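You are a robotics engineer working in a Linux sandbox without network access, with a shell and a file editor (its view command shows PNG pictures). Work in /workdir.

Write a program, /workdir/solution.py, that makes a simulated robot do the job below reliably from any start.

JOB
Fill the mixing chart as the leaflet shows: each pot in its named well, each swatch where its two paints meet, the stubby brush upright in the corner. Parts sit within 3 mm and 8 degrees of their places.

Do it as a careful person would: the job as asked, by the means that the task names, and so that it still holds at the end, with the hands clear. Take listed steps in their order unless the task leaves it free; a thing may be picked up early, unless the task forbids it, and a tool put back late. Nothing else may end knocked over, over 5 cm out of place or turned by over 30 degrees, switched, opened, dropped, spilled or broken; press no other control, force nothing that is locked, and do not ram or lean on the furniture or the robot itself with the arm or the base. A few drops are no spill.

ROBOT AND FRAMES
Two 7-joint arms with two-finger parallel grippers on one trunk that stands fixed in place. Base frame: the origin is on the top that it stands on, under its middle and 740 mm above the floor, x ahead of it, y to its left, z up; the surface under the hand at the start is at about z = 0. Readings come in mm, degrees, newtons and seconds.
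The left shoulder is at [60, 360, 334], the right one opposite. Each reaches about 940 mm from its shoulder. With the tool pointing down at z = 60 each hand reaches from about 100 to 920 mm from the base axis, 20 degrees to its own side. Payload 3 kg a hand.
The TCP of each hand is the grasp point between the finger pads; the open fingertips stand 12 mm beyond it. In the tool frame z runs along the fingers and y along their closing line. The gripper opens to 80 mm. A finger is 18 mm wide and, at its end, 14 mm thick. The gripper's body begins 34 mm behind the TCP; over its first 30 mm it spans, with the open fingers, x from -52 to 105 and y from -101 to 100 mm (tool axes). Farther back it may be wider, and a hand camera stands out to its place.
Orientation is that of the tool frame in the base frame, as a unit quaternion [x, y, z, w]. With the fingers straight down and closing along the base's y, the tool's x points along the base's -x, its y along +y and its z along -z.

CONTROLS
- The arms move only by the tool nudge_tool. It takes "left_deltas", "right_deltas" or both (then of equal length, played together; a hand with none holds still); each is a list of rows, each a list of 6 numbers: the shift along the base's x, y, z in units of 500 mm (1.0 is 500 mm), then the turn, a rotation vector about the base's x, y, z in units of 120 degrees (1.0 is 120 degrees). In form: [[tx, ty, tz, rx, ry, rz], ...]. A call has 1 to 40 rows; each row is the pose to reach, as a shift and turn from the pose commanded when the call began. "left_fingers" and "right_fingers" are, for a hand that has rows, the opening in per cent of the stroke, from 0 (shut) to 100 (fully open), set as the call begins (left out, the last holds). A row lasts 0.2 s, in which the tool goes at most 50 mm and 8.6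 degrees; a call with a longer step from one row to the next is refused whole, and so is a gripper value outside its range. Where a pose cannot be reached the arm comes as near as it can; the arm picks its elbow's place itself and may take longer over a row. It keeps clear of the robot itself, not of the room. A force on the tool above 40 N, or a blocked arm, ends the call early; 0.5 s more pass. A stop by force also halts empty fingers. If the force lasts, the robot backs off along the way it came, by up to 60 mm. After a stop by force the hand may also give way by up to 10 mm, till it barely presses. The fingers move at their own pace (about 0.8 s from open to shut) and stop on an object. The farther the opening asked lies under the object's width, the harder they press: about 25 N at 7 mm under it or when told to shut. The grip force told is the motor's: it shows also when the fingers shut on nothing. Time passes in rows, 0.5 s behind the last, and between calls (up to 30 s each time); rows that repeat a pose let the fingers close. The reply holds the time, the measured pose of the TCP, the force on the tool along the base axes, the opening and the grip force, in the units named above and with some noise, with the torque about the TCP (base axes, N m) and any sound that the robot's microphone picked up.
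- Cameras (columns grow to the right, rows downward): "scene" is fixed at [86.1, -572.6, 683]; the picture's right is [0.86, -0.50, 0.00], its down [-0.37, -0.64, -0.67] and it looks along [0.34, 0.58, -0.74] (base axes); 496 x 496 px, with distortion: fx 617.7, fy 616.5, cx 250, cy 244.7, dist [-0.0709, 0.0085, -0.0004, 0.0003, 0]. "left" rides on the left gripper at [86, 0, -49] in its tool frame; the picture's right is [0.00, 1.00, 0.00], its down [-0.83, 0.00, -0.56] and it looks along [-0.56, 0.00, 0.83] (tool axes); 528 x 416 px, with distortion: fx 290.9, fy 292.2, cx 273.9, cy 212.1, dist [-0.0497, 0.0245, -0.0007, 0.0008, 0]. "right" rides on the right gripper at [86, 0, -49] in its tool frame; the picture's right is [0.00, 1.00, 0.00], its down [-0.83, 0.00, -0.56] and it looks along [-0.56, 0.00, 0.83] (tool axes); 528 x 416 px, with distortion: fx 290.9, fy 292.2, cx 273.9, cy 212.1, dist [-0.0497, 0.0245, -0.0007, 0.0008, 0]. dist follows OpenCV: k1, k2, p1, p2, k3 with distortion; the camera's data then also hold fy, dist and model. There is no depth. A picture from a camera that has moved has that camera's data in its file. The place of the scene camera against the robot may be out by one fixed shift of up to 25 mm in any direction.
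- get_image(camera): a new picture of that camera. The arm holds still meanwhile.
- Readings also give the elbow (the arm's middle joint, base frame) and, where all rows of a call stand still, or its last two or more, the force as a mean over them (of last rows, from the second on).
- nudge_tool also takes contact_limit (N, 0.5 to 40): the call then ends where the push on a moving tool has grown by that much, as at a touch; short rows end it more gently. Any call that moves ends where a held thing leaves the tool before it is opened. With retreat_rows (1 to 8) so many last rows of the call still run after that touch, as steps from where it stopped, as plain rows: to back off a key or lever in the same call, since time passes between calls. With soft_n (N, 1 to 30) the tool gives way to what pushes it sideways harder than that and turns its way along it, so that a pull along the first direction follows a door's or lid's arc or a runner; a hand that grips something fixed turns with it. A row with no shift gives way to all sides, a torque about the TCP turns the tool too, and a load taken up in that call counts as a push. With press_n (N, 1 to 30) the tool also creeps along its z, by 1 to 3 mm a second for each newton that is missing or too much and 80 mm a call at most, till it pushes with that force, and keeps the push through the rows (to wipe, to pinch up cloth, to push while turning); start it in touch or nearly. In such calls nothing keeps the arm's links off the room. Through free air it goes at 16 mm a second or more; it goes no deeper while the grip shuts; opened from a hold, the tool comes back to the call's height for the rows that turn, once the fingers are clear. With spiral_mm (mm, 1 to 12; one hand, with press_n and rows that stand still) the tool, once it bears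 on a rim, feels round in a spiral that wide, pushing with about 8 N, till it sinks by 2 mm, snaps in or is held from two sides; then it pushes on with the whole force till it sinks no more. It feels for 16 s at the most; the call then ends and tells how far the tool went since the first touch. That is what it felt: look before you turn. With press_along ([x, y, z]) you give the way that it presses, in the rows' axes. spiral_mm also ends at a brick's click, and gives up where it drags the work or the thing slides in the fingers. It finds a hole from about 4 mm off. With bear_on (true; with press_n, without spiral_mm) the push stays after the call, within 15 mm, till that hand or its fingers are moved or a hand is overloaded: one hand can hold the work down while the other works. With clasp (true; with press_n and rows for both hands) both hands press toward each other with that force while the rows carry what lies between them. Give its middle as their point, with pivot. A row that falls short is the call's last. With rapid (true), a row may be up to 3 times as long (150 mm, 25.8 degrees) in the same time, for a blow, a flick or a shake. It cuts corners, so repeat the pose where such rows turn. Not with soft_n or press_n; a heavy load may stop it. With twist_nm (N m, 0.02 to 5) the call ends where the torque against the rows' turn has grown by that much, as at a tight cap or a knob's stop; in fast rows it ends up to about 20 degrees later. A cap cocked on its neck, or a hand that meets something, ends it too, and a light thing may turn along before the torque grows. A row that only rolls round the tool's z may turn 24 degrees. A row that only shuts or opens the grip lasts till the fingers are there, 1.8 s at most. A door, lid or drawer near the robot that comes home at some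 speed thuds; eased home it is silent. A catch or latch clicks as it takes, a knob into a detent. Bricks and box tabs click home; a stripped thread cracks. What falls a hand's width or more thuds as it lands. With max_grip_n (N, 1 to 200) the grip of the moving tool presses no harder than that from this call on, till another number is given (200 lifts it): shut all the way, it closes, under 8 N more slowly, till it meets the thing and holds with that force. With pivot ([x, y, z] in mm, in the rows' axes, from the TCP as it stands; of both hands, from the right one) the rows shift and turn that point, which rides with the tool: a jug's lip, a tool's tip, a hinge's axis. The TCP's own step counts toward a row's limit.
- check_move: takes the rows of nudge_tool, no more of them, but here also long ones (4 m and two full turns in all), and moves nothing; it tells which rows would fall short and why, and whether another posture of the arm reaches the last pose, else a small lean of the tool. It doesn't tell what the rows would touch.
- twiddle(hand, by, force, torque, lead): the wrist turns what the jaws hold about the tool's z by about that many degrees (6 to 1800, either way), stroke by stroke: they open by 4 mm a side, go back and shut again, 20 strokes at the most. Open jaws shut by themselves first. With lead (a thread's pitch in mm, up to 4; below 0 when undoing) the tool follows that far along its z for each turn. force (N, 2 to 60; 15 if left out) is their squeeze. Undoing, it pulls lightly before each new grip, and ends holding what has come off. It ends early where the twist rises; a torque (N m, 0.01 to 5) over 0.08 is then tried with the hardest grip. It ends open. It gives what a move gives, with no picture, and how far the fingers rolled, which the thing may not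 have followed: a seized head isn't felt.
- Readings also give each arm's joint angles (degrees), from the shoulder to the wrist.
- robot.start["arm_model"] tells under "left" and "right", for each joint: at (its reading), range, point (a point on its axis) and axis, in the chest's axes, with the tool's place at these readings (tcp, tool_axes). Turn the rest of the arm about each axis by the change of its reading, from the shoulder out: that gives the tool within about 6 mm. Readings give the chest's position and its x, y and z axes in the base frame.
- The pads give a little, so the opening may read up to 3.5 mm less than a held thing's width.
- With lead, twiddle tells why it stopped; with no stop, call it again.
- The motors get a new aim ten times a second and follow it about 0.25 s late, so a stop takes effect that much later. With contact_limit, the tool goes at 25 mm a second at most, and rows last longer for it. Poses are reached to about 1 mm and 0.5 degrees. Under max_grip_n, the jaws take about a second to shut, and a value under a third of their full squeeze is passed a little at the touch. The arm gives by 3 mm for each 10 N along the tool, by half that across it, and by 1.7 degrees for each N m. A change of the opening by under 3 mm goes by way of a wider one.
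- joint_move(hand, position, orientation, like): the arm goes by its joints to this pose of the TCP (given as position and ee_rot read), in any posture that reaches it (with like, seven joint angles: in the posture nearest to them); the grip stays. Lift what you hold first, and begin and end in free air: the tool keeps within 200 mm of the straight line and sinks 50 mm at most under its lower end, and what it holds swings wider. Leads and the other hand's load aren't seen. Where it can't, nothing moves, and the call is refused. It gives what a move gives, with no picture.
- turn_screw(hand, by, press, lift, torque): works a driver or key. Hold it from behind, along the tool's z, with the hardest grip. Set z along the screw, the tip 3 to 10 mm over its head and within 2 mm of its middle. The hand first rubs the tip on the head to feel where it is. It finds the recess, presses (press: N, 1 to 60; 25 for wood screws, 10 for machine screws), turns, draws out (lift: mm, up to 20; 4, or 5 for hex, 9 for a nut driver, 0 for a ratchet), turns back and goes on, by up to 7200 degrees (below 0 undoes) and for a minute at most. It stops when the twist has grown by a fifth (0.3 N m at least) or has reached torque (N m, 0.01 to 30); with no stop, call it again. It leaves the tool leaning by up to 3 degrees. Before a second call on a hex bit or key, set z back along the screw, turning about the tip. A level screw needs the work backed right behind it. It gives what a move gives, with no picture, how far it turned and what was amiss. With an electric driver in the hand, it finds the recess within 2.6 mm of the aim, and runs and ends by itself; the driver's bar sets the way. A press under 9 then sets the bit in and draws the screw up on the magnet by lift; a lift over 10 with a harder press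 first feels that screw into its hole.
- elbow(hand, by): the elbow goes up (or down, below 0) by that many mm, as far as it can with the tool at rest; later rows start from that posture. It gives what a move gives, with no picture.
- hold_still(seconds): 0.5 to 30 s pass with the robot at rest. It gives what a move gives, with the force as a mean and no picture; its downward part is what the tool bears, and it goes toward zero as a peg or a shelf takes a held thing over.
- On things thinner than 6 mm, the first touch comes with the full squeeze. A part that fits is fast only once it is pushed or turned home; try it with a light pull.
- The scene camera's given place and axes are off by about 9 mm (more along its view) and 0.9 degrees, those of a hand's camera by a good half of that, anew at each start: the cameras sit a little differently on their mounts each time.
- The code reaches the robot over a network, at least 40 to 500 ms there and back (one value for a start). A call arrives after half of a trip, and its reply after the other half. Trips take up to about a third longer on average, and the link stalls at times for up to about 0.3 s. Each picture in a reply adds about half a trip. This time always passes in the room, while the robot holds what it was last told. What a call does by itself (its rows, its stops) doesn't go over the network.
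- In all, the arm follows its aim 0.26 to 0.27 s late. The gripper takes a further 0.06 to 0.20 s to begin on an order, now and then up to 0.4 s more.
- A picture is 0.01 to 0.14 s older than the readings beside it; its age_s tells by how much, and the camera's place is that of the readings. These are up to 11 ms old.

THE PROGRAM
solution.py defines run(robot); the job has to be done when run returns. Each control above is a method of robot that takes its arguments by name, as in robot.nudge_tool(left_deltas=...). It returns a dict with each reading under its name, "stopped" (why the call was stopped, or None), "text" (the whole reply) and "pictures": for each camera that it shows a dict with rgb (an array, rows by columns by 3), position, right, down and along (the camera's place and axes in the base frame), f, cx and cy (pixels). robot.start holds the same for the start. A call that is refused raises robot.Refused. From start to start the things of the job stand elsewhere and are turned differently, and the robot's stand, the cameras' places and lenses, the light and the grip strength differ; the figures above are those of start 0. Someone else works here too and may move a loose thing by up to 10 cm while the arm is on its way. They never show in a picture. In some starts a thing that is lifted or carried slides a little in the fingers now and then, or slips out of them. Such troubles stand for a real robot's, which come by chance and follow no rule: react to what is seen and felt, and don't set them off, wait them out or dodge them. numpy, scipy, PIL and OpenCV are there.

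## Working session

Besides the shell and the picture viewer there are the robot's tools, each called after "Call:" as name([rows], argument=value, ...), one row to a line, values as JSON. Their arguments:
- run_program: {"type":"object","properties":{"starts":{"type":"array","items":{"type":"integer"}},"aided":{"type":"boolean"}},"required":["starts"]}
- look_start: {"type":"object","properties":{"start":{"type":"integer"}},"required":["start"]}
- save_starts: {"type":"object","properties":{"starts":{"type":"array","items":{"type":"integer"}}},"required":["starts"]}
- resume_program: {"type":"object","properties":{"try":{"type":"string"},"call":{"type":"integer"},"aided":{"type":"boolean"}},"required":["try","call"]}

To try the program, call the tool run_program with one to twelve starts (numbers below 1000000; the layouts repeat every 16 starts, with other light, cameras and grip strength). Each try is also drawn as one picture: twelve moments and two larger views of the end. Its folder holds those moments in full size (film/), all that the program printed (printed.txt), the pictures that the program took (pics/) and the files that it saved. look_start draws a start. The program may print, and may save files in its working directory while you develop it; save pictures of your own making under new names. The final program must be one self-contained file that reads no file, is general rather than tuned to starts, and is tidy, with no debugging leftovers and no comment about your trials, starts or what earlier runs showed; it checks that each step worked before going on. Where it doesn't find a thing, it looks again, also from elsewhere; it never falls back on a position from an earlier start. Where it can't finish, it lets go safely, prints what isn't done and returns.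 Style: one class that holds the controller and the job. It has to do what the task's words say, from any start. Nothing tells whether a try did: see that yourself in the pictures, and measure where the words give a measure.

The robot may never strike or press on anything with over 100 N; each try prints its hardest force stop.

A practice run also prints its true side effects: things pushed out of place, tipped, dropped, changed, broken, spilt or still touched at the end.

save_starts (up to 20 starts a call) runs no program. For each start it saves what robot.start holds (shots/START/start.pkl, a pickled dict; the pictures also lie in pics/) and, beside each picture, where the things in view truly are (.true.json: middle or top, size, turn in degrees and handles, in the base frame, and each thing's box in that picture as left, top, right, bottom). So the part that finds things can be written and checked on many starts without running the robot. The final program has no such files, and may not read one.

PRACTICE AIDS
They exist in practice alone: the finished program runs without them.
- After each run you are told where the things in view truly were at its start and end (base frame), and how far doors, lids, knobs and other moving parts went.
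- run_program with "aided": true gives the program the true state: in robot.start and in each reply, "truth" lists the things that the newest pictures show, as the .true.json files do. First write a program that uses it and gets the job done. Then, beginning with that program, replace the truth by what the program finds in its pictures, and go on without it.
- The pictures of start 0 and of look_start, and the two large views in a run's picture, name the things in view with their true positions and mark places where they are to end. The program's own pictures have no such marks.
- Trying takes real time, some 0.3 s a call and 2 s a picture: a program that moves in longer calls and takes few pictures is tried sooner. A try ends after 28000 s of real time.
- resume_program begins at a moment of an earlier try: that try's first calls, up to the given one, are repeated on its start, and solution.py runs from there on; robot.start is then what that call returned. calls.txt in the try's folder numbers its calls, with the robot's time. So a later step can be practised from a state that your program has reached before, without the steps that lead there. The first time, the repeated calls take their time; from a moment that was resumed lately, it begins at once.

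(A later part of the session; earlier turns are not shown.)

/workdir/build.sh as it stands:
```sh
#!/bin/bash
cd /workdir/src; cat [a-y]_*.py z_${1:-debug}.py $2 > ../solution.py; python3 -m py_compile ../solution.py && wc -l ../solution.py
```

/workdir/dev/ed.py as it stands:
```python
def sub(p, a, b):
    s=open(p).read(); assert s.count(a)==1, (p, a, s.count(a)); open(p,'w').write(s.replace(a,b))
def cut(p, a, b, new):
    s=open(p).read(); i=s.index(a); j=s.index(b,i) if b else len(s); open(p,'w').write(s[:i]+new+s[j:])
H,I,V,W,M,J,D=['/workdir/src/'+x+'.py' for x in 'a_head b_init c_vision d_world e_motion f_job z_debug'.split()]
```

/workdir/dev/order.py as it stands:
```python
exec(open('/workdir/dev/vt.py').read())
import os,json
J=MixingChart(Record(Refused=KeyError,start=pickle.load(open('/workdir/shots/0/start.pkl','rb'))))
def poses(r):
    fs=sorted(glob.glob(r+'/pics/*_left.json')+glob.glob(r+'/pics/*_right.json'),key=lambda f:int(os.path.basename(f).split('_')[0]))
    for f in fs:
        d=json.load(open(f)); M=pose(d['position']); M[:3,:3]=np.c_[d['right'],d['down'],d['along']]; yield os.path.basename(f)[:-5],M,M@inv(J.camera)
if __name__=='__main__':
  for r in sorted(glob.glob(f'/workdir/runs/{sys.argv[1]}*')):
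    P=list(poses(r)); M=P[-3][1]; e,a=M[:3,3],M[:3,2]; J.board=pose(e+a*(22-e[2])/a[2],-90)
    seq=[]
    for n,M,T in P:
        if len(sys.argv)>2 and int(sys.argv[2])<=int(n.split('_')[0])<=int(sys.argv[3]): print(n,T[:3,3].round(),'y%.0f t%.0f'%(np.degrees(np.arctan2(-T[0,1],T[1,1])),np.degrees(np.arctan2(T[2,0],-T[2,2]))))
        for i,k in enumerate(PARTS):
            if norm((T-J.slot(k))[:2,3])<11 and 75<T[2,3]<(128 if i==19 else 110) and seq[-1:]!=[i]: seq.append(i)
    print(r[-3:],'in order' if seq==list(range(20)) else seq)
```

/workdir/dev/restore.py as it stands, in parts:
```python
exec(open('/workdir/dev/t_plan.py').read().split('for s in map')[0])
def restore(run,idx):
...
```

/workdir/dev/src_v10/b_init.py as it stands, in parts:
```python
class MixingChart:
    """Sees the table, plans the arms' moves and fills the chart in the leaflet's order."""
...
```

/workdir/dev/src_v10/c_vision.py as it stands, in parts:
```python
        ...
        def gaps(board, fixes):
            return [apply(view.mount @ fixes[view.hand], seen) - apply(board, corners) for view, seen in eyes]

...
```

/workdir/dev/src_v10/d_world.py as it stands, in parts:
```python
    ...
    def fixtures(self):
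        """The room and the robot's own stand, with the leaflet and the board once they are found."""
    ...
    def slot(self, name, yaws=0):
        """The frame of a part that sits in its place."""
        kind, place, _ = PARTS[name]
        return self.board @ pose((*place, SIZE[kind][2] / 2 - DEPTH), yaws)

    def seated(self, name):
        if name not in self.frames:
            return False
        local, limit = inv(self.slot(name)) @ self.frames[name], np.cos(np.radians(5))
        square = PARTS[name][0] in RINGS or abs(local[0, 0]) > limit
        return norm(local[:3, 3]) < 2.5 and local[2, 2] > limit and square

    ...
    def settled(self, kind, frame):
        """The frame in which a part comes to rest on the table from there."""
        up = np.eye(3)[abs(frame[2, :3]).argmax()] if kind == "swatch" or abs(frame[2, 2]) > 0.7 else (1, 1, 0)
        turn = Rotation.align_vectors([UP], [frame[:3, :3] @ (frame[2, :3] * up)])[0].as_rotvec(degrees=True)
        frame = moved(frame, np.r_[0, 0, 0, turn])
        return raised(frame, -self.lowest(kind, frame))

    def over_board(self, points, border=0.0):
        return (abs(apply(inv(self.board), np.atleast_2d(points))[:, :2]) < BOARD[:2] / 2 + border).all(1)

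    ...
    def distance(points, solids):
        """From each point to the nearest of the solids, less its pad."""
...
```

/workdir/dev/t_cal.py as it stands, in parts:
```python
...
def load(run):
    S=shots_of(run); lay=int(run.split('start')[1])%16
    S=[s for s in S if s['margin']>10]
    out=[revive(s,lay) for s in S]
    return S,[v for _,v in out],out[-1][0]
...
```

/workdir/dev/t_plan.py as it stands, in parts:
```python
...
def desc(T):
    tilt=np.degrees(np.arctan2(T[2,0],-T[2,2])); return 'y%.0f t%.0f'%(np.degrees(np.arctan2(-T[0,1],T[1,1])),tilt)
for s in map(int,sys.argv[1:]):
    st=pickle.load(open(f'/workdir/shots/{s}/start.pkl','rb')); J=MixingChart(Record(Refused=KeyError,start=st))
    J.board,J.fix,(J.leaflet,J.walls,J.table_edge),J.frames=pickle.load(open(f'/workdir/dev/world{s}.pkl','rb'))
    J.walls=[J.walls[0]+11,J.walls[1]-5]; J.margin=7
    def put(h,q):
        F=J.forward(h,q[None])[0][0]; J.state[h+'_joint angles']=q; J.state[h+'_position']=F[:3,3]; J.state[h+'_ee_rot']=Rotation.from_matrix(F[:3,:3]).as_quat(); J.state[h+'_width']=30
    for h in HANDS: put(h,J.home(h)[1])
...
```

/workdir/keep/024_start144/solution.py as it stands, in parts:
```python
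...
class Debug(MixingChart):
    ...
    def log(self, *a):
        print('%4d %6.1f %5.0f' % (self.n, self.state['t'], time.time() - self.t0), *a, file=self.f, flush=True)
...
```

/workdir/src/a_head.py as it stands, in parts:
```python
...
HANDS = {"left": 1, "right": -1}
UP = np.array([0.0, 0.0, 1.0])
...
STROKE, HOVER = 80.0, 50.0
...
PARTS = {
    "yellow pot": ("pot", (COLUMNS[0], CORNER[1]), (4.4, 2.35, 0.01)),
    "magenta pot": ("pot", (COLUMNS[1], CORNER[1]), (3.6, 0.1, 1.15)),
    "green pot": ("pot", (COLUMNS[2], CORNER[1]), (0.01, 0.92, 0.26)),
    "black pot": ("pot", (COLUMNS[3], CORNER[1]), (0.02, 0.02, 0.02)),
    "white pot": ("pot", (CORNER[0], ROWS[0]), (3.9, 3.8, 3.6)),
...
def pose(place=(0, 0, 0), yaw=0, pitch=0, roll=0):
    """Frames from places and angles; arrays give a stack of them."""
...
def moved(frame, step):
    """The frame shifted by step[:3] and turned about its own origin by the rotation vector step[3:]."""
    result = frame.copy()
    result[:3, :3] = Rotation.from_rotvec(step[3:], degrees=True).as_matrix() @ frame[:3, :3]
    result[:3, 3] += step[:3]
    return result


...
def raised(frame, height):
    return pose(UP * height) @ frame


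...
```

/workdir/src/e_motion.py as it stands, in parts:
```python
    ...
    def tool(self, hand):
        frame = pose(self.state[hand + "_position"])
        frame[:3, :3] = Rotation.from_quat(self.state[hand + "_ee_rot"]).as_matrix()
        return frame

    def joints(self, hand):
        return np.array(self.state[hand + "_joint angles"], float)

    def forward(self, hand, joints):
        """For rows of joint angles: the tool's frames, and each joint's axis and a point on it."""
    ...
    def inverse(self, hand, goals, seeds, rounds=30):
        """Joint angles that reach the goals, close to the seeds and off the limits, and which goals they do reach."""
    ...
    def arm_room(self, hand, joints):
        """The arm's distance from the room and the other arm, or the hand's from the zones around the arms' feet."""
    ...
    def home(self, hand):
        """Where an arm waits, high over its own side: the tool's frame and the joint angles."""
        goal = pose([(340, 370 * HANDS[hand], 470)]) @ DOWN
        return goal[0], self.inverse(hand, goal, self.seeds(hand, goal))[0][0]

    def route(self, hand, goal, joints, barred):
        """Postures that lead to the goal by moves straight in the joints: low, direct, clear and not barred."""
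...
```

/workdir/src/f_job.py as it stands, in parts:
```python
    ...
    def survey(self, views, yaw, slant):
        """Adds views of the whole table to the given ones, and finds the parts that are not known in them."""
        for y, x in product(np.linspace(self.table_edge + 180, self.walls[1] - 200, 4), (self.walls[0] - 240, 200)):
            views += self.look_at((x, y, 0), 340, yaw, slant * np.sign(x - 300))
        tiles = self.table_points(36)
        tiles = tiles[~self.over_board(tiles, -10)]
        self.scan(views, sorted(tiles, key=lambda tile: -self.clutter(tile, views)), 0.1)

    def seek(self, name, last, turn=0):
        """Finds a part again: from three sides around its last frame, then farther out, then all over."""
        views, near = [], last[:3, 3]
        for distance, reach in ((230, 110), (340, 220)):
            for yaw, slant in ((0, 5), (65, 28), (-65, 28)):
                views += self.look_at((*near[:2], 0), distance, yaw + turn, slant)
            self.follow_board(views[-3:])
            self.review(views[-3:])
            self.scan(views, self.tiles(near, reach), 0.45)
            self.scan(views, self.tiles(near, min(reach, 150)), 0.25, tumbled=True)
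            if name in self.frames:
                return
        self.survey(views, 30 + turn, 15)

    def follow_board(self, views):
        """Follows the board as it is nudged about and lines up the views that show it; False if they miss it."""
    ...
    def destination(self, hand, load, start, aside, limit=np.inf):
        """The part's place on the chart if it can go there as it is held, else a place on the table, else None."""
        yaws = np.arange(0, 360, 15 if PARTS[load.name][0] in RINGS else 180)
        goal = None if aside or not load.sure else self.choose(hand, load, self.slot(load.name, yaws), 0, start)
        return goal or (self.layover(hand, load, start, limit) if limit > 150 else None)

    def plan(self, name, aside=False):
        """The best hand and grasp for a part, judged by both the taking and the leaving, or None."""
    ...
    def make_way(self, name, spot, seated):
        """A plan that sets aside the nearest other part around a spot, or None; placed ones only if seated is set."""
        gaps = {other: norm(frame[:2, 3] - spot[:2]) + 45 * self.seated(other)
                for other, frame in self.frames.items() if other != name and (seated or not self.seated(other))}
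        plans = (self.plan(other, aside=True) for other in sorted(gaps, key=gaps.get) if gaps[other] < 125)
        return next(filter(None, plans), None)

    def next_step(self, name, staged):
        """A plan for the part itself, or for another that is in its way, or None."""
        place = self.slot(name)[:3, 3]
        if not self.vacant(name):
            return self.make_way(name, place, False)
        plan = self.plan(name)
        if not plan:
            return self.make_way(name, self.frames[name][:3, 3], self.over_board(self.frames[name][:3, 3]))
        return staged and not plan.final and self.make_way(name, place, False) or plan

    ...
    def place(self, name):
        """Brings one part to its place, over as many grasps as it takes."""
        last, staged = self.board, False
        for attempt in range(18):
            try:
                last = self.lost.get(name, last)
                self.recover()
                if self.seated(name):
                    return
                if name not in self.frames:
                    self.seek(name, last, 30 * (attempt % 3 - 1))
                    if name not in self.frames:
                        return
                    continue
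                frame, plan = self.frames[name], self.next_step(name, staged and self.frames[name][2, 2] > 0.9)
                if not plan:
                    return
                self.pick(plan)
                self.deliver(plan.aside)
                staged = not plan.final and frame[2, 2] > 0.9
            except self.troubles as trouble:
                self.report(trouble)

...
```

```bash
cd /workdir && cat > dev/t_noise.py <<'E'
exec(open('/workdir/dev/t_plan.py').read().split('for s in map')[0])
from multiprocessing import Pool
def one(a):
    s,seed=a; rng=np.random.default_rng(s*10+seed); out=[]
    st=pickle.load(open(f'/workdir/shots/{s}/start.pkl','rb')); J=MixingChart(Record(Refused=KeyError,start=st))
    J.board,J.fix,(J.leaflet,J.walls,J.table_edge),J.frames=pickle.load(open(f'/workdir/dev/world{s}.pkl','rb'))
    J.walls=[J.walls[0]+11+rng.normal()*3,J.walls[1]-5]; J.margin=7; J.leaflet=pose((*rng.normal(size=2)*1.5,0))@J.leaflet
    for n in PARTS: J.frames[n]=moved(J.frames[n],np.r_[rng.normal(size=2)*1.0,0,0,0,rng.normal()*1.0])
    def put(h,q):
        F=J.forward(h,q[None])[0][0]; J.state[h+'_joint angles']=q; J.state[h+'_position']=F[:3,3]; J.state[h+'_ee_rot']=Rotation.from_matrix(F[:3,:3]).as_quat(); J.state[h+'_width']=37
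    for h in HANDS: put(h,J.home(h)[1])
    for n in PARTS:
        p0=J.frames[n][:3,3].copy()
        if J.distance(p0[None]+UP*60,J.fixtures()[1:-1])[0]>150: J.frames[n]=J.slot(n); continue
        staged=False; txt=''; bad=False
        for k in range(18):
            if J.seated(n): break
            p=J.next_step(n,staged)
            if not p: txt+='NO PLAN'; break
            h=p.hand; m=p.load.name
            if J.active not in (None,h): put(J.active,J.home(J.active)[1])
            J.active=h
            try: J.route(h,raised(p.tool,HOVER),p.joints,[])
            except RuntimeError: J.shunned.append((h,raised(p.tool,HOVER))); txt+='x(%s %s) '%(h[0],desc(p.tool)); bad=True; continue
            gap=J.arm_room(h,np.r_[p.joints[None],J.inverse(h,p.tool[None],p.joints[None],6)[0]]).min()
            put(h,p.joints); J.load=p.load; J.frames[m]=raised(J.frames[m],HOVER)
            txt+='[%s %s %s c%.0f gap%.0f] '%(m[:4],h[0],desc(p.tool),p.cost,gap); bad|=gap<6 or p.cost>150
            for aside in (p.aside,True):
                g=J.destination(h,p.load,p.joints,aside); goal=raised(g.frame@inv(p.load.grip),HOVER)
                try: J.route(h,goal,g.joints,[]); break
                except RuntimeError: J.shunned.append((h,goal)); txt+='X '; bad=True
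            else: g=Record(frame=raised(J.frames[m],-HOVER),joints=p.joints,final=True)
            put(h,g.joints); J.load=None; J.frames[m]=g.frame if g.final else J.settled(PARTS[m][0],g.frame); staged=not g.final
        if bad or not J.seated(n): out.append('%d.%d %s %s %s%s'%(s,seed,n[:9],p0[:2].round(),txt,'' if J.seated(n) else 'FAILED'))
        J.frames[n]=J.slot(n)
    if out: print('\n'.join(out),flush=True)
with Pool(2) as p: p.map(one,[(s,k) for s in map(int,sys.argv[2:]) for k in range(int(sys.argv[1]))],1)
print('done')
E
OMP_NUM_THREADS=1 python3 dev/t_noise.py 3 $(seq 0 15) > /tmp/noise.txt 2>&1; cut -c1-210 /tmp/noise.txt
```

```text
Still running in the background as job /tmp/bash_jobs.1000/a168b632efb9 (pid 4574).
```

```bash
cut -c1-230 /tmp/noise.txt
```

```text
6.0 leaf gree [ 627. -216.] x(r y98 t0) [leaf r y98 t15 c8 gap18] 
6.1 leaf gree [ 628. -217.] x(r y99 t0) [leaf r y99 t15 c8 gap19] 
9.0 magenta p [186. 324.] [mage l y-14 t48 c215 gap7] 
9.1 magenta p [183. 323.] [mage l y-16 t51 c208 gap6] 
10.0 navy swat [  40. -148.] [navy l y-48 t15 c8 gap4] 
9.2 magenta p [183. 323.] [mage l y-30 t51 c208 gap6] 
9.2 grey swat [ 235. -302.] [grey r y77 t54 c27 gap5] 
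10.1 navy swat [  38. -150.] [navy l y-50 t15 c8 gap6] 
done
```

```bash
cd /workdir && for p in 021 022 023 024 025 026 027 028; do echo -n "$p: "; python3 dev/order.py $p 2>&1 | awk '/in order/{n++; next} /^[t0-9_]+ \[/{printf "%s; ", $0} END{print n+0 " in order"}' | tr -d ' ' | cut -c1-500; done
cat > /tmp/e.py <<'E'
exec(open('/workdir/dev/ed.py').read())
sub(J,'''        """Finds a part again: from three sides around its last frame, then farther out, then all over."""''',
'''        """Looks for a part from three sides around its last frame, farther out, then all over; True if it is found."""''')
sub(J,"""            if name in self.frames:
                return
        self.survey(views, 30 + turn, 15)
""","""            if name in self.frames:
                return True
        self.survey(views, 30 + turn, 15)
        return name in self.frames
""")
sub(J,"""        for attempt in range(18):""","""        for _ in range(18):""")
sub(J,"""                    self.seek(name, last, 30 * (attempt % 3 - 1))
                    if name not in self.frames:
                        return
                    continue
""","""                    if any(self.seek(name, last, turn) for turn in (-30, 30)):
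                        continue
                    return
""")
sub(J,"""        plan = self.plan(name)
        if not plan:
            return self.make_way(name, self.frames[name][:3, 3], self.over_board(self.frames[name][:3, 3]))
""","""        plan, spot = self.plan(name), self.frames[name][:3, 3]
        if not plan:
            return self.make_way(name, spot, self.over_board(spot))
        if sum(norm(failed[:2, 3] - spot[:2]) < 30 for _, failed in self.shunned) > 6:
            return self.make_way(name, spot, False) or plan
""")
sub(J,"if gaps[other] < 125)","if gaps[other] < 150)")
E
python3 /tmp/e.py; awk 'length>120' src/[a-y]_*.py
```

```text
021: 0inorder
022: 0inorder
023: 0inorder
024: 144[];0inorder
025: 173[0,1,2,3,4,5,6,7,9,10,11,12,13,14,15,16,17,18,19];11inorder
026: 144[];173[];179[];0inorder
027: 12inorder
028: 199[0,1,2,3,4,6,7,8,9,10,11,12,13,14,15,16,17,18,19];11inorder
```

```bash
cd /workdir && grep -hE 'INSERT pale' runs/025_start173/log.txt | cut -c1-140; cat > /tmp/d.py <<'E'
import glob,re
names="yellow,magenta,green,black,white,blue,red,cream,pale,mint,grey,leaf,violet,teal,navy,orange,crimson,brown,maroon,brush".split(',')
n=0
for f in sorted(glob.glob('/workdir/runs/02[1-5]*/log.txt')):
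    seq=[]
    for m in re.findall(r'INSERT (\w+) .*True',open(f).read()):
        if names.index(m) not in seq: seq.append(names.index(m))
    if seq!=sorted(seq): print(f[14:26],seq)
    else: n+=1
print(n,'sorted')
E
python3 /tmp/d.py; ./build.sh final && awk 'length>120' solution.py; rm -rf dev/src_v11; cp -r src dev/src_v11; cp solution.py dev/final_v11.py; md5sum solution.py; sed -n '/def next_step/,/# ---- Handling/p;/def place/,/def inspect/p' solution.py
```

```text
49 sorted
1388 ../solution.py
855cdb846734961bfe82122618b1c65b  solution.py
    def next_step(self, name, staged):
        """A plan for the part itself, or for another that is in its way, or None."""
        place = self.slot(name)[:3, 3]
        if not self.vacant(name):
            return self.make_way(name, place, False)
        plan, spot = self.plan(name), self.frames[name][:3, 3]
        if not plan:
            return self.make_way(name, spot, self.over_board(spot))
        if sum(norm(failed[:2, 3] - spot[:2]) < 30 for _, failed in self.shunned) > 6:
            return self.make_way(name, spot, False) or plan
        return staged and not plan.final and self.make_way(name, place, False) or plan

    # ---- Handling ----
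    def place(self, name):
        """Brings one part to its place, over as many grasps as it takes."""
        last, staged = self.board, False
        for _ in range(18):
            try:
                last = self.lost.get(name, last)
                self.recover()
                if self.seated(name):
                    return
                if name not in self.frames:
                    if any(self.seek(name, last, turn) for turn in (-30, 30)):
                        continue
                    return
                frame, plan = self.frames[name], self.next_step(name, staged and self.frames[name][2, 2] > 0.9)
                if not plan:
                    return
                self.pick(plan)
                self.deliver(plan.aside)
                staged = not plan.final and frame[2, 2] > 0.9
            except self.troubles as trouble:
                self.report(trouble)

    def fill(self):
        """Places the parts in the leaflet's order, going back for any that had to make way, until one fails."""
        self.shunned.clear()
        for _ in range(2 * len(PARTS)):
            waiting = [name for name in PARTS if not self.seated(name)]
            if not waiting:
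                return
            self.place(waiting[0])
            if not self.seated(waiting[0]):
                return

    def inspect(self):
```

```bash
cd /workdir && cut -c1-300 runs/025_start173/printed.txt; grep -E 'pale|ROOM' runs/025_start173/log.txt | grep -v ' track' | cut -c1-5,18-130 | head -8
```

```text
The chart is complete.
calls 563 real 1264 MB 309 pecks 39 ['92:no clear way for arm', '236:fingers got no hold of cream', 'seek cream', '286:pale pink slipped out of fingers', 'seek pale pink', '308:slid', '360:leaf green slipped out of fingers', 'seek leaf green']
  19  ROOM [745. 580.] -625 [531. -17.  12.]
  55  ROOM [740. 579.] -623 [532. -20.   7.]
  83  SCAN (0.1,) {} {'blue pot': ([485.0, 199.0, 17.0], 1.0), 'magenta pot': ([404.0, 266.0, 17.0], 1.0), 'green pot'
 271  PLAN pale pink swatch [ 395. -443.   10.] [-0. -0.  1.] ('right', '[ 394.9 -443.1   22.5] y-2 t0', 38, 'final', 
 278  TRACK pale pink swatch loose ok [ 0.21  0.49 -0.    0.    0.   -0.12] sup 0.86
 286  SLIP hold_still pale pink swatch [368.2 -32.8  85.8] y90 t0 None
 286  TROUBLE the pale pink swatch slipped out of the fingers 
 286  SEEK pale pink swatch
```

Call:
run_program(starts=[239,240,241,242,243,244,245,246,247,248,249,250])

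```text
start 239: the program ran to its end; ended at 889 s after 541 calls; force stops 0; side effects: none; picture: runs/036_start239/film.png
truly, at the start (base frame, mm): yellow sample pot middle [115.0, 176.0, 17.0], turned -84.0 degrees; magenta sample pot middle [459.0, 504.0, 17.0], turned 77.0 degrees; green sample pot middle [283.0, 471.0, 17.0], turned -175.0 degrees; black sample pot middle [565.0, 411.0, 17.0], turned -98.0 degrees; white sample pot middle [478.0, 390.0, 17.0], turned -141.0 degrees; blue sample pot middle [348.0, 521.0, 17.0], turned 146.0 degrees; red sample pot middle [187.0, 194.0, 17.0], turned -119.0 degrees; cream swatch middle [190.0, -70.0, 10.0], turned -6.0 degrees; pale pink swatch middle [502.0, 111.0, 10.0], turned 96.0 degrees; mint swatch middle [441.0, -380.0, 10.0], turned -105.0 degrees; grey swatch middle [363.0, -116.0, 10.0], turned -141.0 degrees; leaf green swatch middle [334.0, -235.0, 10.0], turned -148.0 degrees; violet swatch middle [268.0, -97.0, 10.0], turned -3.0 degrees; teal swatch middle [512.0, -303.0, 10.0], turned -101.0 degrees; navy swatch middle [420.0, -314.0, 10.0], turned 65.0 degrees; orange swatch middle [579.0, -201.0, 10.0], turned 103.0 degrees
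truly, at the end (base frame, mm): yellow sample pot middle [421.0, 182.0, 31.0], turned -114.0 degrees; magenta sample pot middle [421.0, 119.0, 31.0], turned 26.0 degrees; green sample pot middle [421.0, 57.0, 31.0], turned 126.0 degrees; black sample pot middle [421.0, -5.0, 31.0], turned -142.0 degrees; white sample pot middle [369.0, 245.0, 31.0], turned -170.0 degrees; blue sample pot middle [319.0, 245.0, 31.0], turned 86.0 degrees; red sample pot middle [268.0, 245.0, 31.0], turned -118.0 degrees; cream swatch middle [369.0, 181.0, 24.0], turned 90.0 degrees; pale pink swatch middle [369.0, 120.0, 24.0], turned 90.0 degrees; mint swatch middle [369.0, 57.0, 24.0], turned -90.0 degrees; grey swatch middle [369.0, -5.0, 24.0], turned -90.0 degrees; leaf green swatch middle [319.0, 181.0, 24.0], turned -90.0 degrees; violet swatch middle [319.0, 119.0, 24.0], turned 90.0 degrees; teal swatch middle [319.0, 57.0, 24.0], turned -90.0 degrees; navy swatch middle [319.0, -5.0, 24.0], turned 90.0 degrees; orange swatch middle [269.0, 181.0, 24.0], turned 91.0 degrees
Trouble: not where it was: magenta pot.
The chart is complete.

start 240: the program ran to its end; ended at 878 s after 532 calls; force stops 0; side effects: none; picture: runs/036_start240/film.png
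truly, at the start (base frame, mm): yellow sample pot middle [359.0, 428.0, 17.0], turned -100.0 degrees; magenta sample pot middle [131.0, 110.0, 17.0], turned -86.0 degrees; green sample pot middle [208.0, 467.0, 17.0], turned -47.0 degrees; black sample pot middle [428.0, 469.0, 17.0], turned -155.0 degrees; white sample pot middle [311.0, 374.0, 17.0], turned -149.0 degrees; blue sample pot middle [435.0, 374.0, 17.0], turned 80.0 degrees; red sample pot middle [368.0, 489.0, 17.0], turned -121.0 degrees; cream swatch middle [185.0, -203.0, 10.0], turned -21.0 degrees; pale pink swatch middle [380.0, -300.0, 10.0], turned 59.0 degrees; mint swatch middle [452.0, -195.0, 10.0], turned -137.0 degrees; grey swatch middle [386.0, -108.0, 10.0], turned -108.0 degrees; leaf green swatch middle [651.0, -74.0, 10.0], turned 120.0 degrees; violet swatch middle [273.0, -138.0, 10.0], turned 172.0 degrees; teal swatch middle [183.0, -58.0, 10.0], turned -142.0 degrees; navy swatch middle [485.0, -132.0, 10.0], turned 10.0 degrees; orange swatch middle [521.0, -224.0, 10.0], turned -164.0 degrees
truly, at the end (base frame, mm): yellow sample pot middle [421.0, 231.0, 31.0], turned -115.0 degrees; magenta sample pot middle [422.0, 170.0, 31.0], turned -131.0 degrees; green sample pot middle [421.0, 108.0, 31.0], turned -108.0 degrees; black sample pot middle [421.0, 45.0, 31.0], turned 145.0 degrees; white sample pot middle [369.0, 295.0, 31.0], turned -149.0 degrees; blue sample pot middle [319.0, 295.0, 31.0], turned 95.0 degrees; red sample pot middle [269.0, 295.0, 31.0], turned -167.0 degrees; cream swatch middle [369.0, 232.0, 24.0], turned 90.0 degrees; pale pink swatch middle [369.0, 170.0, 24.0], turned 90.0 degrees; mint swatch middle [369.0, 108.0, 24.0], turned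 -90.0 degrees; grey swatch middle [369.0, 46.0, 24.0], turned -90.0 degrees; leaf green swatch middle [319.0, 232.0, 24.0], turned 90.0 degrees; violet swatch middle [319.0, 170.0, 24.0], turned -90.0 degrees; teal swatch middle [320.0, 107.0, 24.0], turned -90.0 degrees; navy swatch middle [319.0, 46.0, 24.0], turned 90.0 degrees; orange swatch middle [269.0, 231.0, 24.0], turned -90.0 degrees
Trouble: the fingers got no hold of the leaf green swatch.
The chart is complete.

start 241: the program ran to its end; ended at 1568 s after 737 calls; force stops 0; side effects: none; picture: runs/036_start241/film.png
truly, at the start (base frame, mm): yellow sample pot middle [356.0, 554.0, 17.0], turned -5.0 degrees; magenta sample pot middle [355.0, 632.0, 17.0], turned -5.0 degrees; black sample pot middle [393.0, 462.0, 17.0], turned 178.0 degrees; white sample pot middle [298.0, 474.0, 17.0], turned -131.0 degrees; blue sample pot middle [464.0, 467.0, 17.0], turned -79.0 degrees; cream swatch middle [134.0, -92.0, 10.0], turned -41.0 degrees; pale pink swatch middle [397.0, -307.0, 10.0], turned 25.0 degrees; mint swatch middle [172.0, 222.0, 10.0], turned 149.0 degrees; grey swatch middle [82.0, 78.0, 10.0], turned 160.0 degrees; leaf green swatch middle [528.0, -257.0, 10.0], turned 62.0 degrees; violet swatch middle [487.0, -346.0, 10.0], turned 71.0 degrees; teal swatch middle [303.0, -44.0, 10.0], turned -138.0 degrees; navy swatch middle [166.0, 23.0, 10.0], turned 42.0 degrees; orange swatch middle [275.0, -240.0, 10.0], turned -120.0 degrees; crimson swatch middle [478.0, -57.0, 10.0], turned 47.0 degrees; brown swatch middle [477.0, -153.0, 10.0], turned -179.0 degrees
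truly, at the end (base frame, mm): yellow sample pot middle [422.0, 232.0, 31.0], turned -65.0 degrees; magenta sample pot middle [422.0, 170.0, 31.0], turned -80.0 degrees; green sample pot middle [422.0, 108.0, 31.0], turned 3.0 degrees; black sample pot middle [422.0, 46.0, 31.0], turned 118.0 degrees; white sample pot middle [369.0, 295.0, 31.0], turned 167.0 degrees; blue sample pot middle [319.0, 295.0, 31.0], turned -125.0 degrees; red sample pot middle [269.0, 296.0, 31.0], turned -109.0 degrees; cream swatch middle [370.0, 232.0, 24.0], turned 90.0 degrees; pale pink swatch middle [370.0, 170.0, 24.0], turned 90.0 degrees; mint swatch middle [370.0, 108.0, 24.0], turned 90.0 degrees; grey swatch middle [370.0, 46.0, 24.0], turned 90.0 degrees; leaf green swatch middle [319.0, 232.0, 24.0], turned 90.0 degrees; violet swatch middle [319.0, 170.0, 24.0], turned 90.0 degrees; teal swatch middle [319.0, 108.0, 24.0], turned -90.0 degrees; navy swatch middle [320.0, 46.0, 24.0], turned -90.0 degrees; orange swatch middle [270.0, 232.0, 24.0], turned -90.0 degrees
Trouble: the white pot slipped out of the fingers.
Trouble: the fingers got no hold of the white pot.
Trouble: the red pot slipped out of the fingers.
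Trouble: the cream swatch slipped out of the fingers.
Trouble: the leaf green swatch slipped out of the fingers.
Trouble: the leaf green swatch slipped out of the fingers.
Trouble: the brush slipped out of the fingers.
The chart is complete.

start 242: the program ran to its end; ended at 1024 s after 559 calls; force stops 0; side effects: none; picture: runs/036_start242/film.png
truly, at the start (base frame, mm): yellow sample pot middle [167.0, 170.0, 17.0], turned -55.0 degrees; magenta sample pot middle [402.0, 275.0, 17.0], turned -177.0 degrees; green sample pot middle [234.0, 402.0, 17.0], turned -90.0 degrees; black sample pot middle [301.0, 383.0, 17.0], turned -154.0 degrees; white sample pot middle [146.0, 68.0, 17.0], turned -118.0 degrees; blue sample pot middle [341.0, 275.0, 17.0], turned -106.0 degrees; red sample pot middle [394.0, 431.0, 17.0], turned -146.0 degrees; cream swatch middle [611.0, -152.0, 10.0], turned -104.0 degrees; pale pink swatch middle [144.0, -227.0, 10.0], turned 86.0 degrees; mint swatch middle [332.0, -170.0, 10.0], turned 70.0 degrees; grey swatch middle [147.0, -117.0, 10.0], turned 89.0 degrees; leaf green swatch middle [453.0, -355.0, 10.0], turned 23.0 degrees; violet swatch middle [268.0, -261.0, 10.0], turned 116.0 degrees; teal swatch middle [531.0, -243.0, 10.0], turned 74.0 degrees; navy swatch middle [253.0, -139.0, 10.0], turned 128.0 degrees; orange swatch middle [440.0, -180.0, 10.0], turned 88.0 degrees
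truly, at the end (base frame, mm): yellow sample pot middle [422.0, 133.0, 31.0], turned -84.0 degrees; magenta sample pot middle [422.0, 71.0, 31.0], turned 168.0 degrees; green sample pot middle [421.0, 8.0, 31.0], turned -45.0 degrees; black sample pot middle [421.0, -54.0, 31.0], turned 176.0 degrees; white sample pot middle [369.0, 195.0, 31.0], turned -149.0 degrees; blue sample pot middle [320.0, 195.0, 31.0], turned -125.0 degrees; red sample pot middle [268.0, 195.0, 31.0], turned -177.0 degrees; cream swatch middle [369.0, 132.0, 24.0], turned -90.0 degrees; pale pink swatch middle [369.0, 70.0, 24.0], turned 90.0 degrees; mint swatch middle [369.0, 8.0, 24.0], turned 90.0 degrees; grey swatch middle [369.0, -54.0, 24.0], turned 90.0 degrees; leaf green swatch middle [319.0, 132.0, 24.0], turned 90.0 degrees; violet swatch middle [319.0, 70.0, 24.0], turned 90.0 degrees; teal swatch middle [319.0, 8.0, 24.0], turned 90.0 degrees; navy swatch middle [319.0, -54.0, 24.0], turned 90.0 degrees; orange swatch middle [269.0, 132.0, 24.0], turned 90.0 degrees
Trouble: not where it was: blue pot.
The chart is complete.

start 243: the program ran to its end; ended at 1047 s after 571 calls; force stops 0; side effects: none; picture: runs/036_start243/film.png
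truly, at the start (base frame, mm): yellow sample pot middle [319.0, 410.0, 17.0], turned -165.0 degrees; magenta sample pot middle [576.0, 388.0, 17.0], turned -171.0 degrees; green sample pot middle [201.0, 430.0, 17.0], turned 126.0 degrees; black sample pot middle [298.0, 354.0, 17.0], turned 47.0 degrees; white sample pot middle [449.0, 372.0, 17.0], turned 12.0 degrees; blue sample pot middle [221.0, 285.0, 17.0], turned 45.0 degrees; red sample pot middle [359.0, 296.0, 17.0], turned -131.0 degrees; cream swatch middle [256.0, -155.0, 10.0], turned -131.0 degrees; pale pink swatch middle [110.0, 65.0, 10.0], turned 47.0 degrees; mint swatch middle [209.0, -335.0, 10.0], turned 28.0 degrees; grey swatch middle [453.0, 95.0, 10.0], turned -43.0 degrees; leaf green swatch middle [332.0, -183.0, 10.0], turned 53.0 degrees; violet swatch middle [476.0, -338.0, 10.0], turned 119.0 degrees; teal swatch middle [381.0, -249.0, 10.0], turned -104.0 degrees; navy swatch middle [192.0, -212.0, 10.0], turned 98.0 degrees; orange swatch middle [345.0, -319.0, 10.0], turned 130.0 degrees
truly, at the end (base frame, mm): yellow sample pot middle [370.0, 132.0, 31.0], turned 150.0 degrees; magenta sample pot middle [371.0, 71.0, 31.0], turned 145.0 degrees; green sample pot middle [370.0, 8.0, 31.0], turned 96.0 degrees; black sample pot middle [371.0, -55.0, 31.0], turned 17.0 degrees; white sample pot middle [319.0, 195.0, 31.0], turned 12.0 degrees; blue sample pot middle [269.0, 194.0, 31.0], turned -75.0 degrees; red sample pot middle [219.0, 194.0, 31.0], turned -116.0 degrees; cream swatch middle [319.0, 132.0, 24.0], turned -90.0 degrees; pale pink swatch middle [319.0, 70.0, 24.0], turned -90.0 degrees; mint swatch middle [319.0, 8.0, 24.0], turned 90.0 degrees; grey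 swatch middle [319.0, -55.0, 24.0], turned -90.0 degrees; leaf green swatch middle [269.0, 131.0, 24.0], turned 90.0 degrees; violet swatch middle [269.0, 70.0, 24.0], turned -90.0 degrees; teal swatch middle [269.0, 7.0, 24.0], turned -90.0 degrees; navy swatch middle [269.0, -54.0, 24.0], turned 91.0 degrees; orange swatch middle [219.0, 132.0, 24.0], turned 90.0 degrees
Trouble: the right arm refuses the way.
Trouble: the right arm refuses the way.
The chart is complete.

start 244: the program ran to its end; ended at 1072 s after 627 calls; force stops 0; side effects: none; picture: runs/036_start244/film.png
truly, at the start (base frame, mm): magenta sample pot middle [200.0, 483.0, 17.0], turned -27.0 degrees; green sample pot middle [309.0, 464.0, 17.0], turned -36.0 degrees; black sample pot middle [207.0, 579.0, 17.0], turned 172.0 degrees; white sample pot middle [398.0, 482.0, 17.0], turned 45.0 degrees; blue sample pot middle [307.0, 634.0, 17.0], turned -18.0 degrees; red sample pot middle [487.0, 550.0, 17.0], turned -162.0 degrees; cream swatch middle [258.0, -135.0, 10.0], turned 104.0 degrees; pale pink swatch middle [315.0, -314.0, 10.0], turned -139.0 degrees; mint swatch middle [160.0, -163.0, 10.0], turned 65.0 degrees; grey swatch middle [391.0, -109.0, 10.0], turned -136.0 degrees; leaf green swatch middle [188.0, -9.0, 10.0], turned 176.0 degrees; violet swatch middle [289.0, -43.0, 10.0], turned 145.0 degrees; teal swatch middle [439.0, -38.0, 10.0], turned -170.0 degrees; navy swatch middle [525.0, -84.0, 10.0], turned -86.0 degrees; orange swatch middle [225.0, -226.0, 10.0], turned 133.0 degrees; crimson swatch middle [325.0, -203.0, 10.0], turned 132.0 degrees
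truly, at the end (base frame, mm): yellow sample pot middle [421.0, 231.0, 31.0], turned 114.0 degrees; magenta sample pot middle [421.0, 169.0, 31.0], turned -102.0 degrees; green sample pot middle [421.0, 107.0, 31.0], turned -31.0 degrees; black sample pot middle [420.0, 45.0, 31.0], turned 67.0 degrees; white sample pot middle [369.0, 294.0, 31.0], turned 16.0 degrees; blue sample pot middle [319.0, 294.0, 31.0], turned -47.0 degrees; red sample pot middle [269.0, 294.0, 31.0], turned 153.0 degrees; cream swatch middle [368.0, 231.0, 24.0], turned 90.0 degrees; pale pink swatch middle [368.0, 168.0, 24.0], turned -91.0 degrees; mint swatch middle [369.0, 107.0, 24.0], turned 90.0 degrees; grey swatch middle [368.0, 45.0, 24.0], turned -90.0 degrees; leaf green swatch middle [318.0, 231.0, 24.0], turned 90.0 degrees; violet swatch middle [318.0, 169.0, 24.0], turned -90.0 degrees; teal swatch middle [318.0, 106.0, 24.0], turned -90.0 degrees; navy swatch middle [318.0, 44.0, 24.0], turned -90.0 degrees; orange swatch middle [268.0, 231.0, 24.0], turned 90.0 degrees
Trouble: the green pot slipped out of the fingers.
Trouble: the green pot slipped out of the fingers.
Trouble: the cream swatch slipped out of the fingers.
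Trouble: the crimson swatch slipped out of the fingers.
The chart is complete.

start 245: the program ran to its end; ended at 926 s after 550 calls; force stops 0; side effects: none; picture: runs/036_start245/film.png
truly, at the start (base frame, mm): yellow sample pot middle [411.0, 386.0, 17.0], turned -155.0 degrees; magenta sample pot middle [185.0, 271.0, 17.0], turned 53.0 degrees; green sample pot middle [212.0, 409.0, 17.0], turned 144.0 degrees; black sample pot middle [292.0, 367.0, 17.0], turned -46.0 degrees; white sample pot middle [508.0, 276.0, 17.0], turned -77.0 degrees; blue sample pot middle [488.0, 350.0, 17.0], turned -24.0 degrees; red sample pot middle [589.0, 376.0, 17.0], turned 150.0 degrees; cream swatch middle [489.0, -201.0, 10.0], turned 180.0 degrees; pale pink swatch middle [240.0, -221.0, 10.0], turned -171.0 degrees; mint swatch middle [380.0, -86.0, 10.0], turned 6.0 degrees; grey swatch middle [448.0, -306.0, 10.0], turned 61.0 degrees; leaf green swatch middle [282.0, -99.0, 10.0], turned 61.0 degrees; violet swatch middle [239.0, -359.0, 10.0], turned -69.0 degrees; teal swatch middle [435.0, -418.0, 10.0], turned -166.0 degrees; navy swatch middle [298.0, -309.0, 10.0], turned -51.0 degrees; orange swatch middle [148.0, -42.0, 10.0], turned -145.0 degrees
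truly, at the end (base frame, mm): yellow sample pot middle [421.0, 182.0, 31.0], turned 175.0 degrees; magenta sample pot middle [421.0, 119.0, 31.0], turned 36.0 degrees; green sample pot middle [422.0, 58.0, 31.0], turned 99.0 degrees; black sample pot middle [422.0, -3.0, 31.0], turned -76.0 degrees; white sample pot middle [369.0, 244.0, 31.0], turned -62.0 degrees; blue sample pot middle [319.0, 245.0, 31.0], turned -10.0 degrees; red sample pot middle [268.0, 244.0, 31.0], turned 74.0 degrees; cream swatch middle [369.0, 181.0, 24.0], turned -90.0 degrees; pale pink swatch middle [369.0, 119.0, 24.0], turned -90.0 degrees; mint swatch middle [369.0, 58.0, 24.0], turned 90.0 degrees; grey swatch middle [369.0, -4.0, 24.0], turned 90.0 degrees; leaf green swatch middle [319.0, 181.0, 24.0], turned 90.0 degrees; violet swatch middle [319.0, 119.0, 24.0], turned -90.0 degrees; teal swatch middle [319.0, 58.0, 24.0], turned -90.0 degrees; navy swatch middle [319.0, -4.0, 24.0], turned -90.0 degrees; orange swatch middle [269.0, 182.0, 24.0], turned -90.0 degrees
Trouble: the right arm refuses the way.
The chart is complete.

start 246: the program ran to its end; ended at 1029 s after 552 calls; force stops 0; side effects: none; picture: runs/036_start246/film.png
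truly, at the start (base frame, mm): yellow sample pot middle [512.0, 381.0, 17.0], turned -148.0 degrees; magenta sample pot middle [497.0, 71.0, 17.0], turned 177.0 degrees; green sample pot middle [373.0, 368.0, 17.0], turned 18.0 degrees; black sample pot middle [286.0, 447.0, 17.0], turned -39.0 degrees; white sample pot middle [427.0, 516.0, 17.0], turned 162.0 degrees; blue sample pot middle [165.0, 205.0, 17.0], turned 105.0 degrees; red sample pot middle [235.0, 340.0, 17.0], turned 107.0 degrees; cream swatch middle [255.0, -251.0, 10.0], turned -71.0 degrees; pale pink swatch middle [482.0, -358.0, 10.0], turned -37.0 degrees; mint swatch middle [362.0, -233.0, 10.0], turned -116.0 degrees; grey swatch middle [452.0, -220.0, 10.0], turned 105.0 degrees; leaf green swatch middle [627.0, -215.0, 10.0], turned 99.0 degrees; violet swatch middle [421.0, -277.0, 10.0], turned 15.0 degrees; teal swatch middle [275.0, -187.0, 10.0], turned 25.0 degrees; navy swatch middle [102.0, -33.0, 10.0], turned -120.0 degrees; orange swatch middle [302.0, -309.0, 10.0], turned 5.0 degrees
truly, at the end (base frame, mm): yellow sample pot middle [422.0, 132.0, 31.0], turned -177.0 degrees; magenta sample pot middle [422.0, 70.0, 31.0], turned 177.0 degrees; green sample pot middle [421.0, 8.0, 31.0], turned 4.0 degrees; black sample pot middle [422.0, -55.0, 31.0], turned -99.0 degrees; white sample pot middle [370.0, 195.0, 31.0], turned 116.0 degrees; blue sample pot middle [319.0, 195.0, 31.0], turned 90.0 degrees; red sample pot middle [270.0, 195.0, 31.0], turned 92.0 degrees; cream swatch middle [369.0, 131.0, 24.0], turned -90.0 degrees; pale pink swatch middle [369.0, 70.0, 24.0], turned 90.0 degrees; mint swatch middle [369.0, 8.0, 24.0], turned -90.0 degrees; grey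 swatch middle [369.0, -55.0, 24.0], turned 90.0 degrees; leaf green swatch middle [319.0, 132.0, 24.0], turned 90.0 degrees; violet swatch middle [319.0, 70.0, 24.0], turned 90.0 degrees; teal swatch middle [319.0, 8.0, 24.0], turned 90.0 degrees; navy swatch middle [319.0, -54.0, 24.0], turned 90.0 degrees; orange swatch middle [269.0, 132.0, 24.0], turned 90.0 degrees
The chart is complete.

start 247: the program ran to its end; ended at 883 s after 495 calls; force stops 0; side effects: none; picture: runs/036_start247/film.png
truly, at the start (base frame, mm): yellow sample pot middle [502.0, 225.0, 17.0], turned 48.0 degrees; magenta sample pot middle [393.0, 384.0, 17.0], turned -68.0 degrees; green sample pot middle [377.0, 475.0, 17.0], turned 4.0 degrees; black sample pot middle [286.0, 434.0, 17.0], turned 96.0 degrees; white sample pot middle [483.0, 541.0, 17.0], turned 3.0 degrees; blue sample pot middle [282.0, 545.0, 17.0], turned -67.0 degrees; red sample pot middle [425.0, 554.0, 17.0], turned 156.0 degrees; cream swatch middle [431.0, -194.0, 10.0], turned -52.0 degrees; pale pink swatch middle [159.0, 238.0, 10.0], turned 131.0 degrees; mint swatch middle [223.0, -43.0, 10.0], turned -103.0 degrees; grey swatch middle [308.0, -105.0, 10.0], turned -112.0 degrees; leaf green swatch middle [617.0, -167.0, 10.0], turned 72.0 degrees; violet swatch middle [150.0, 67.0, 10.0], turned -106.0 degrees; teal swatch middle [504.0, -92.0, 10.0], turned -177.0 degrees; navy swatch middle [105.0, -144.0, 10.0], turned -179.0 degrees; orange swatch middle [311.0, -275.0, 10.0], turned -7.0 degrees
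truly, at the end (base frame, mm): yellow sample pot middle [422.0, 232.0, 31.0], turned 48.0 degrees; magenta sample pot middle [422.0, 170.0, 31.0], turned -98.0 degrees; green sample pot middle [422.0, 108.0, 31.0], turned -56.0 degrees; black sample pot middle [422.0, 46.0, 31.0], turned 36.0 degrees; white sample pot middle [369.0, 295.0, 31.0], turned -26.0 degrees; blue sample pot middle [320.0, 295.0, 31.0], turned -126.0 degrees; red sample pot middle [270.0, 295.0, 31.0], turned 96.0 degrees; cream swatch middle [369.0, 232.0, 24.0], turned -90.0 degrees; pale pink swatch middle [369.0, 169.0, 24.0], turned 90.0 degrees; mint swatch middle [369.0, 108.0, 24.0], turned -90.0 degrees; grey swatch middle [369.0, 46.0, 24.0], turned -90.0 degrees; leaf green swatch middle [319.0, 232.0, 24.0], turned 90.0 degrees; violet swatch middle [319.0, 169.0, 24.0], turned -90.0 degrees; teal swatch middle [319.0, 108.0, 24.0], turned -90.0 degrees; navy swatch middle [320.0, 46.0, 24.0], turned 90.0 degrees; orange swatch middle [269.0, 232.0, 24.0], turned -90.0 degrees
The chart is complete.

start 248: the program ran to its end; ended at 967 s after 599 calls; force stops 0; side effects: none; picture: runs/036_start248/film.png
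truly, at the start (base frame, mm): yellow sample pot middle [178.0, 182.0, 17.0], turned -34.0 degrees; magenta sample pot middle [453.0, 267.0, 17.0], turned 77.0 degrees; green sample pot middle [428.0, 437.0, 17.0], turned 35.0 degrees; black sample pot middle [273.0, 350.0, 17.0], turned 110.0 degrees; white sample pot middle [549.0, 271.0, 17.0], turned -107.0 degrees; blue sample pot middle [263.0, 416.0, 17.0], turned 3.0 degrees; red sample pot middle [340.0, 283.0, 17.0], turned 101.0 degrees; cream swatch middle [125.0, -239.0, 10.0], turned 88.0 degrees; pale pink swatch middle [171.0, 4.0, 10.0], turned 44.0 degrees; mint swatch middle [470.0, -430.0, 10.0], turned 76.0 degrees; grey swatch middle [586.0, -261.0, 10.0], turned -39.0 degrees; leaf green swatch middle [401.0, -370.0, 10.0], turned -83.0 degrees; violet swatch middle [264.0, -185.0, 10.0], turned 8.0 degrees; teal swatch middle [516.0, -222.0, 10.0], turned 9.0 degrees; navy swatch middle [259.0, -508.0, 10.0], turned -77.0 degrees; orange swatch middle [160.0, -163.0, 10.0], turned -92.0 degrees
truly, at the end (base frame, mm): yellow sample pot middle [421.0, 81.0, 31.0], turned -64.0 degrees; magenta sample pot middle [421.0, 19.0, 31.0], turned 46.0 degrees; green sample pot middle [421.0, -44.0, 31.0], turned -26.0 degrees; black sample pot middle [421.0, -106.0, 31.0], turned 66.0 degrees; white sample pot middle [369.0, 143.0, 31.0], turned -135.0 degrees; blue sample pot middle [320.0, 143.0, 31.0], turned -87.0 degrees; red sample pot middle [269.0, 143.0, 31.0], turned 101.0 degrees; cream swatch middle [369.0, 80.0, 24.0], turned 90.0 degrees; pale pink swatch middle [370.0, 18.0, 24.0], turned 90.0 degrees; mint swatch middle [369.0, -43.0, 24.0], turned 90.0 degrees; grey swatch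 middle [369.0, -105.0, 24.0], turned 90.0 degrees; leaf green swatch middle [319.0, 80.0, 24.0], turned 90.0 degrees; violet swatch middle [319.0, 18.0, 24.0], turned 90.0 degrees; teal swatch middle [319.0, -44.0, 24.0], turned 90.0 degrees; navy swatch middle [320.0, -106.0, 24.0], turned 90.0 degrees; orange swatch middle [270.0, 80.0, 24.0], turned -90.0 degrees
Trouble: the fingers got no hold of the leaf green swatch.
The chart is complete.

start 249: the program ran to its end; ended at 923 s after 549 calls; force stops 0; side effects: none; picture: runs/036_start249/film.png
truly, at the start (base frame, mm): yellow sample pot middle [111.0, 239.0, 17.0], turned 110.0 degrees; magenta sample pot middle [184.0, 324.0, 17.0], turned -120.0 degrees; green sample pot middle [516.0, 225.0, 17.0], turned -17.0 degrees; black sample pot middle [317.0, 561.0, 17.0], turned -66.0 degrees; white sample pot middle [439.0, 414.0, 17.0], turned -174.0 degrees; blue sample pot middle [289.0, 425.0, 17.0], turned 116.0 degrees; cream swatch middle [204.0, -196.0, 10.0], turned 123.0 degrees; pale pink swatch middle [363.0, -48.0, 10.0], turned -132.0 degrees; mint swatch middle [503.0, -76.0, 10.0], turned -63.0 degrees; grey swatch middle [235.0, -301.0, 10.0], turned 78.0 degrees; leaf green swatch middle [300.0, -241.0, 10.0], turned -29.0 degrees; violet swatch middle [448.0, -331.0, 10.0], turned -176.0 degrees; teal swatch middle [393.0, -233.0, 10.0], turned -81.0 degrees; navy swatch middle [527.0, -186.0, 10.0], turned -109.0 degrees; orange swatch middle [462.0, -216.0, 10.0], turned -160.0 degrees; crimson swatch middle [310.0, -114.0, 10.0], turned 105.0 degrees
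truly, at the end (base frame, mm): yellow sample pot middle [421.0, 232.0, 31.0], turned 140.0 degrees; magenta sample pot middle [421.0, 170.0, 31.0], turned -135.0 degrees; green sample pot middle [421.0, 108.0, 31.0], turned -33.0 degrees; black sample pot middle [422.0, 46.0, 31.0], turned -141.0 degrees; white sample pot middle [370.0, 295.0, 31.0], turned -143.0 degrees; blue sample pot middle [320.0, 295.0, 31.0], turned 86.0 degrees; red sample pot middle [269.0, 295.0, 31.0], turned -31.0 degrees; cream swatch middle [369.0, 232.0, 24.0], turned 90.0 degrees; pale pink swatch middle [369.0, 170.0, 24.0], turned -90.0 degrees; mint swatch middle [369.0, 108.0, 24.0], turned -90.0 degrees; grey swatch middle [369.0, 46.0, 24.0], turned 90.0 degrees; leaf green swatch middle [319.0, 232.0, 24.0], turned -90.0 degrees; violet swatch middle [319.0, 170.0, 24.0], turned -90.0 degrees; teal swatch middle [319.0, 108.0, 24.0], turned -90.0 degrees; navy swatch middle [319.0, 46.0, 24.0], turned -90.0 degrees; orange swatch middle [269.0, 232.0, 24.0], turned -90.0 degrees
Trouble: the right arm refuses the way.
Trouble: the right arm refuses the way.
The chart is complete.

start 250: the program ran to its end; ended at 926 s after 541 calls; force stops 0; side effects: none; picture: runs/036_start250/film.png
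truly, at the start (base frame, mm): yellow sample pot middle [275.0, 535.0, 17.0], turned 74.0 degrees; magenta sample pot middle [488.0, 647.0, 17.0], turned -65.0 degrees; green sample pot middle [466.0, 499.0, 17.0], turned -92.0 degrees; black sample pot middle [128.0, 462.0, 17.0], turned -101.0 degrees; white sample pot middle [238.0, 604.0, 17.0], turned -19.0 degrees; blue sample pot middle [403.0, 442.0, 17.0], turned 166.0 degrees; red sample pot middle [363.0, 387.0, 17.0], turned 40.0 degrees; cream swatch middle [182.0, 3.0, 10.0], turned -165.0 degrees; pale pink swatch middle [102.0, -54.0, 10.0], turned -14.0 degrees; mint swatch middle [369.0, -206.0, 10.0], turned -153.0 degrees; grey swatch middle [512.0, -192.0, 10.0], turned -106.0 degrees; leaf green swatch middle [498.0, -93.0, 10.0], turned 117.0 degrees; violet swatch middle [265.0, -70.0, 10.0], turned 121.0 degrees; teal swatch middle [352.0, -52.0, 10.0], turned 177.0 degrees; navy swatch middle [41.0, -149.0, 10.0], turned -49.0 degrees; orange swatch middle [360.0, -289.0, 10.0], turned 171.0 degrees
truly, at the end (base frame, mm): yellow sample pot middle [422.0, 229.0, 31.0], turned 13.0 degrees; magenta sample pot middle [421.0, 167.0, 31.0], turned -124.0 degrees; green sample pot middle [422.0, 105.0, 31.0], turned -153.0 degrees; black sample pot middle [421.0, 43.0, 31.0], turned 153.0 degrees; white sample pot middle [370.0, 293.0, 31.0], turned -79.0 degrees; blue sample pot middle [320.0, 292.0, 31.0], turned 135.0 degrees; red sample pot middle [270.0, 292.0, 31.0], turned 11.0 degrees; cream swatch middle [370.0, 229.0, 24.0], turned 90.0 degrees; pale pink swatch middle [370.0, 167.0, 24.0], turned -90.0 degrees; mint swatch middle [369.0, 105.0, 24.0], turned -90.0 degrees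; grey swatch middle [369.0, 43.0, 24.0], turned -90.0 degrees; leaf green swatch middle [320.0, 229.0, 24.0], turned 90.0 degrees; violet swatch middle [319.0, 167.0, 24.0], turned 90.0 degrees; teal swatch middle [319.0, 105.0, 24.0], turned -90.0 degrees; navy swatch middle [319.0, 44.0, 24.0], turned 90.0 degrees; orange swatch middle [269.0, 229.0, 24.0], turned -90.0 degrees
Trouble: no clear way for the arm.
Trouble: no clear way for the arm.
Trouble: the left arm refuses the way.
The chart is complete.
```

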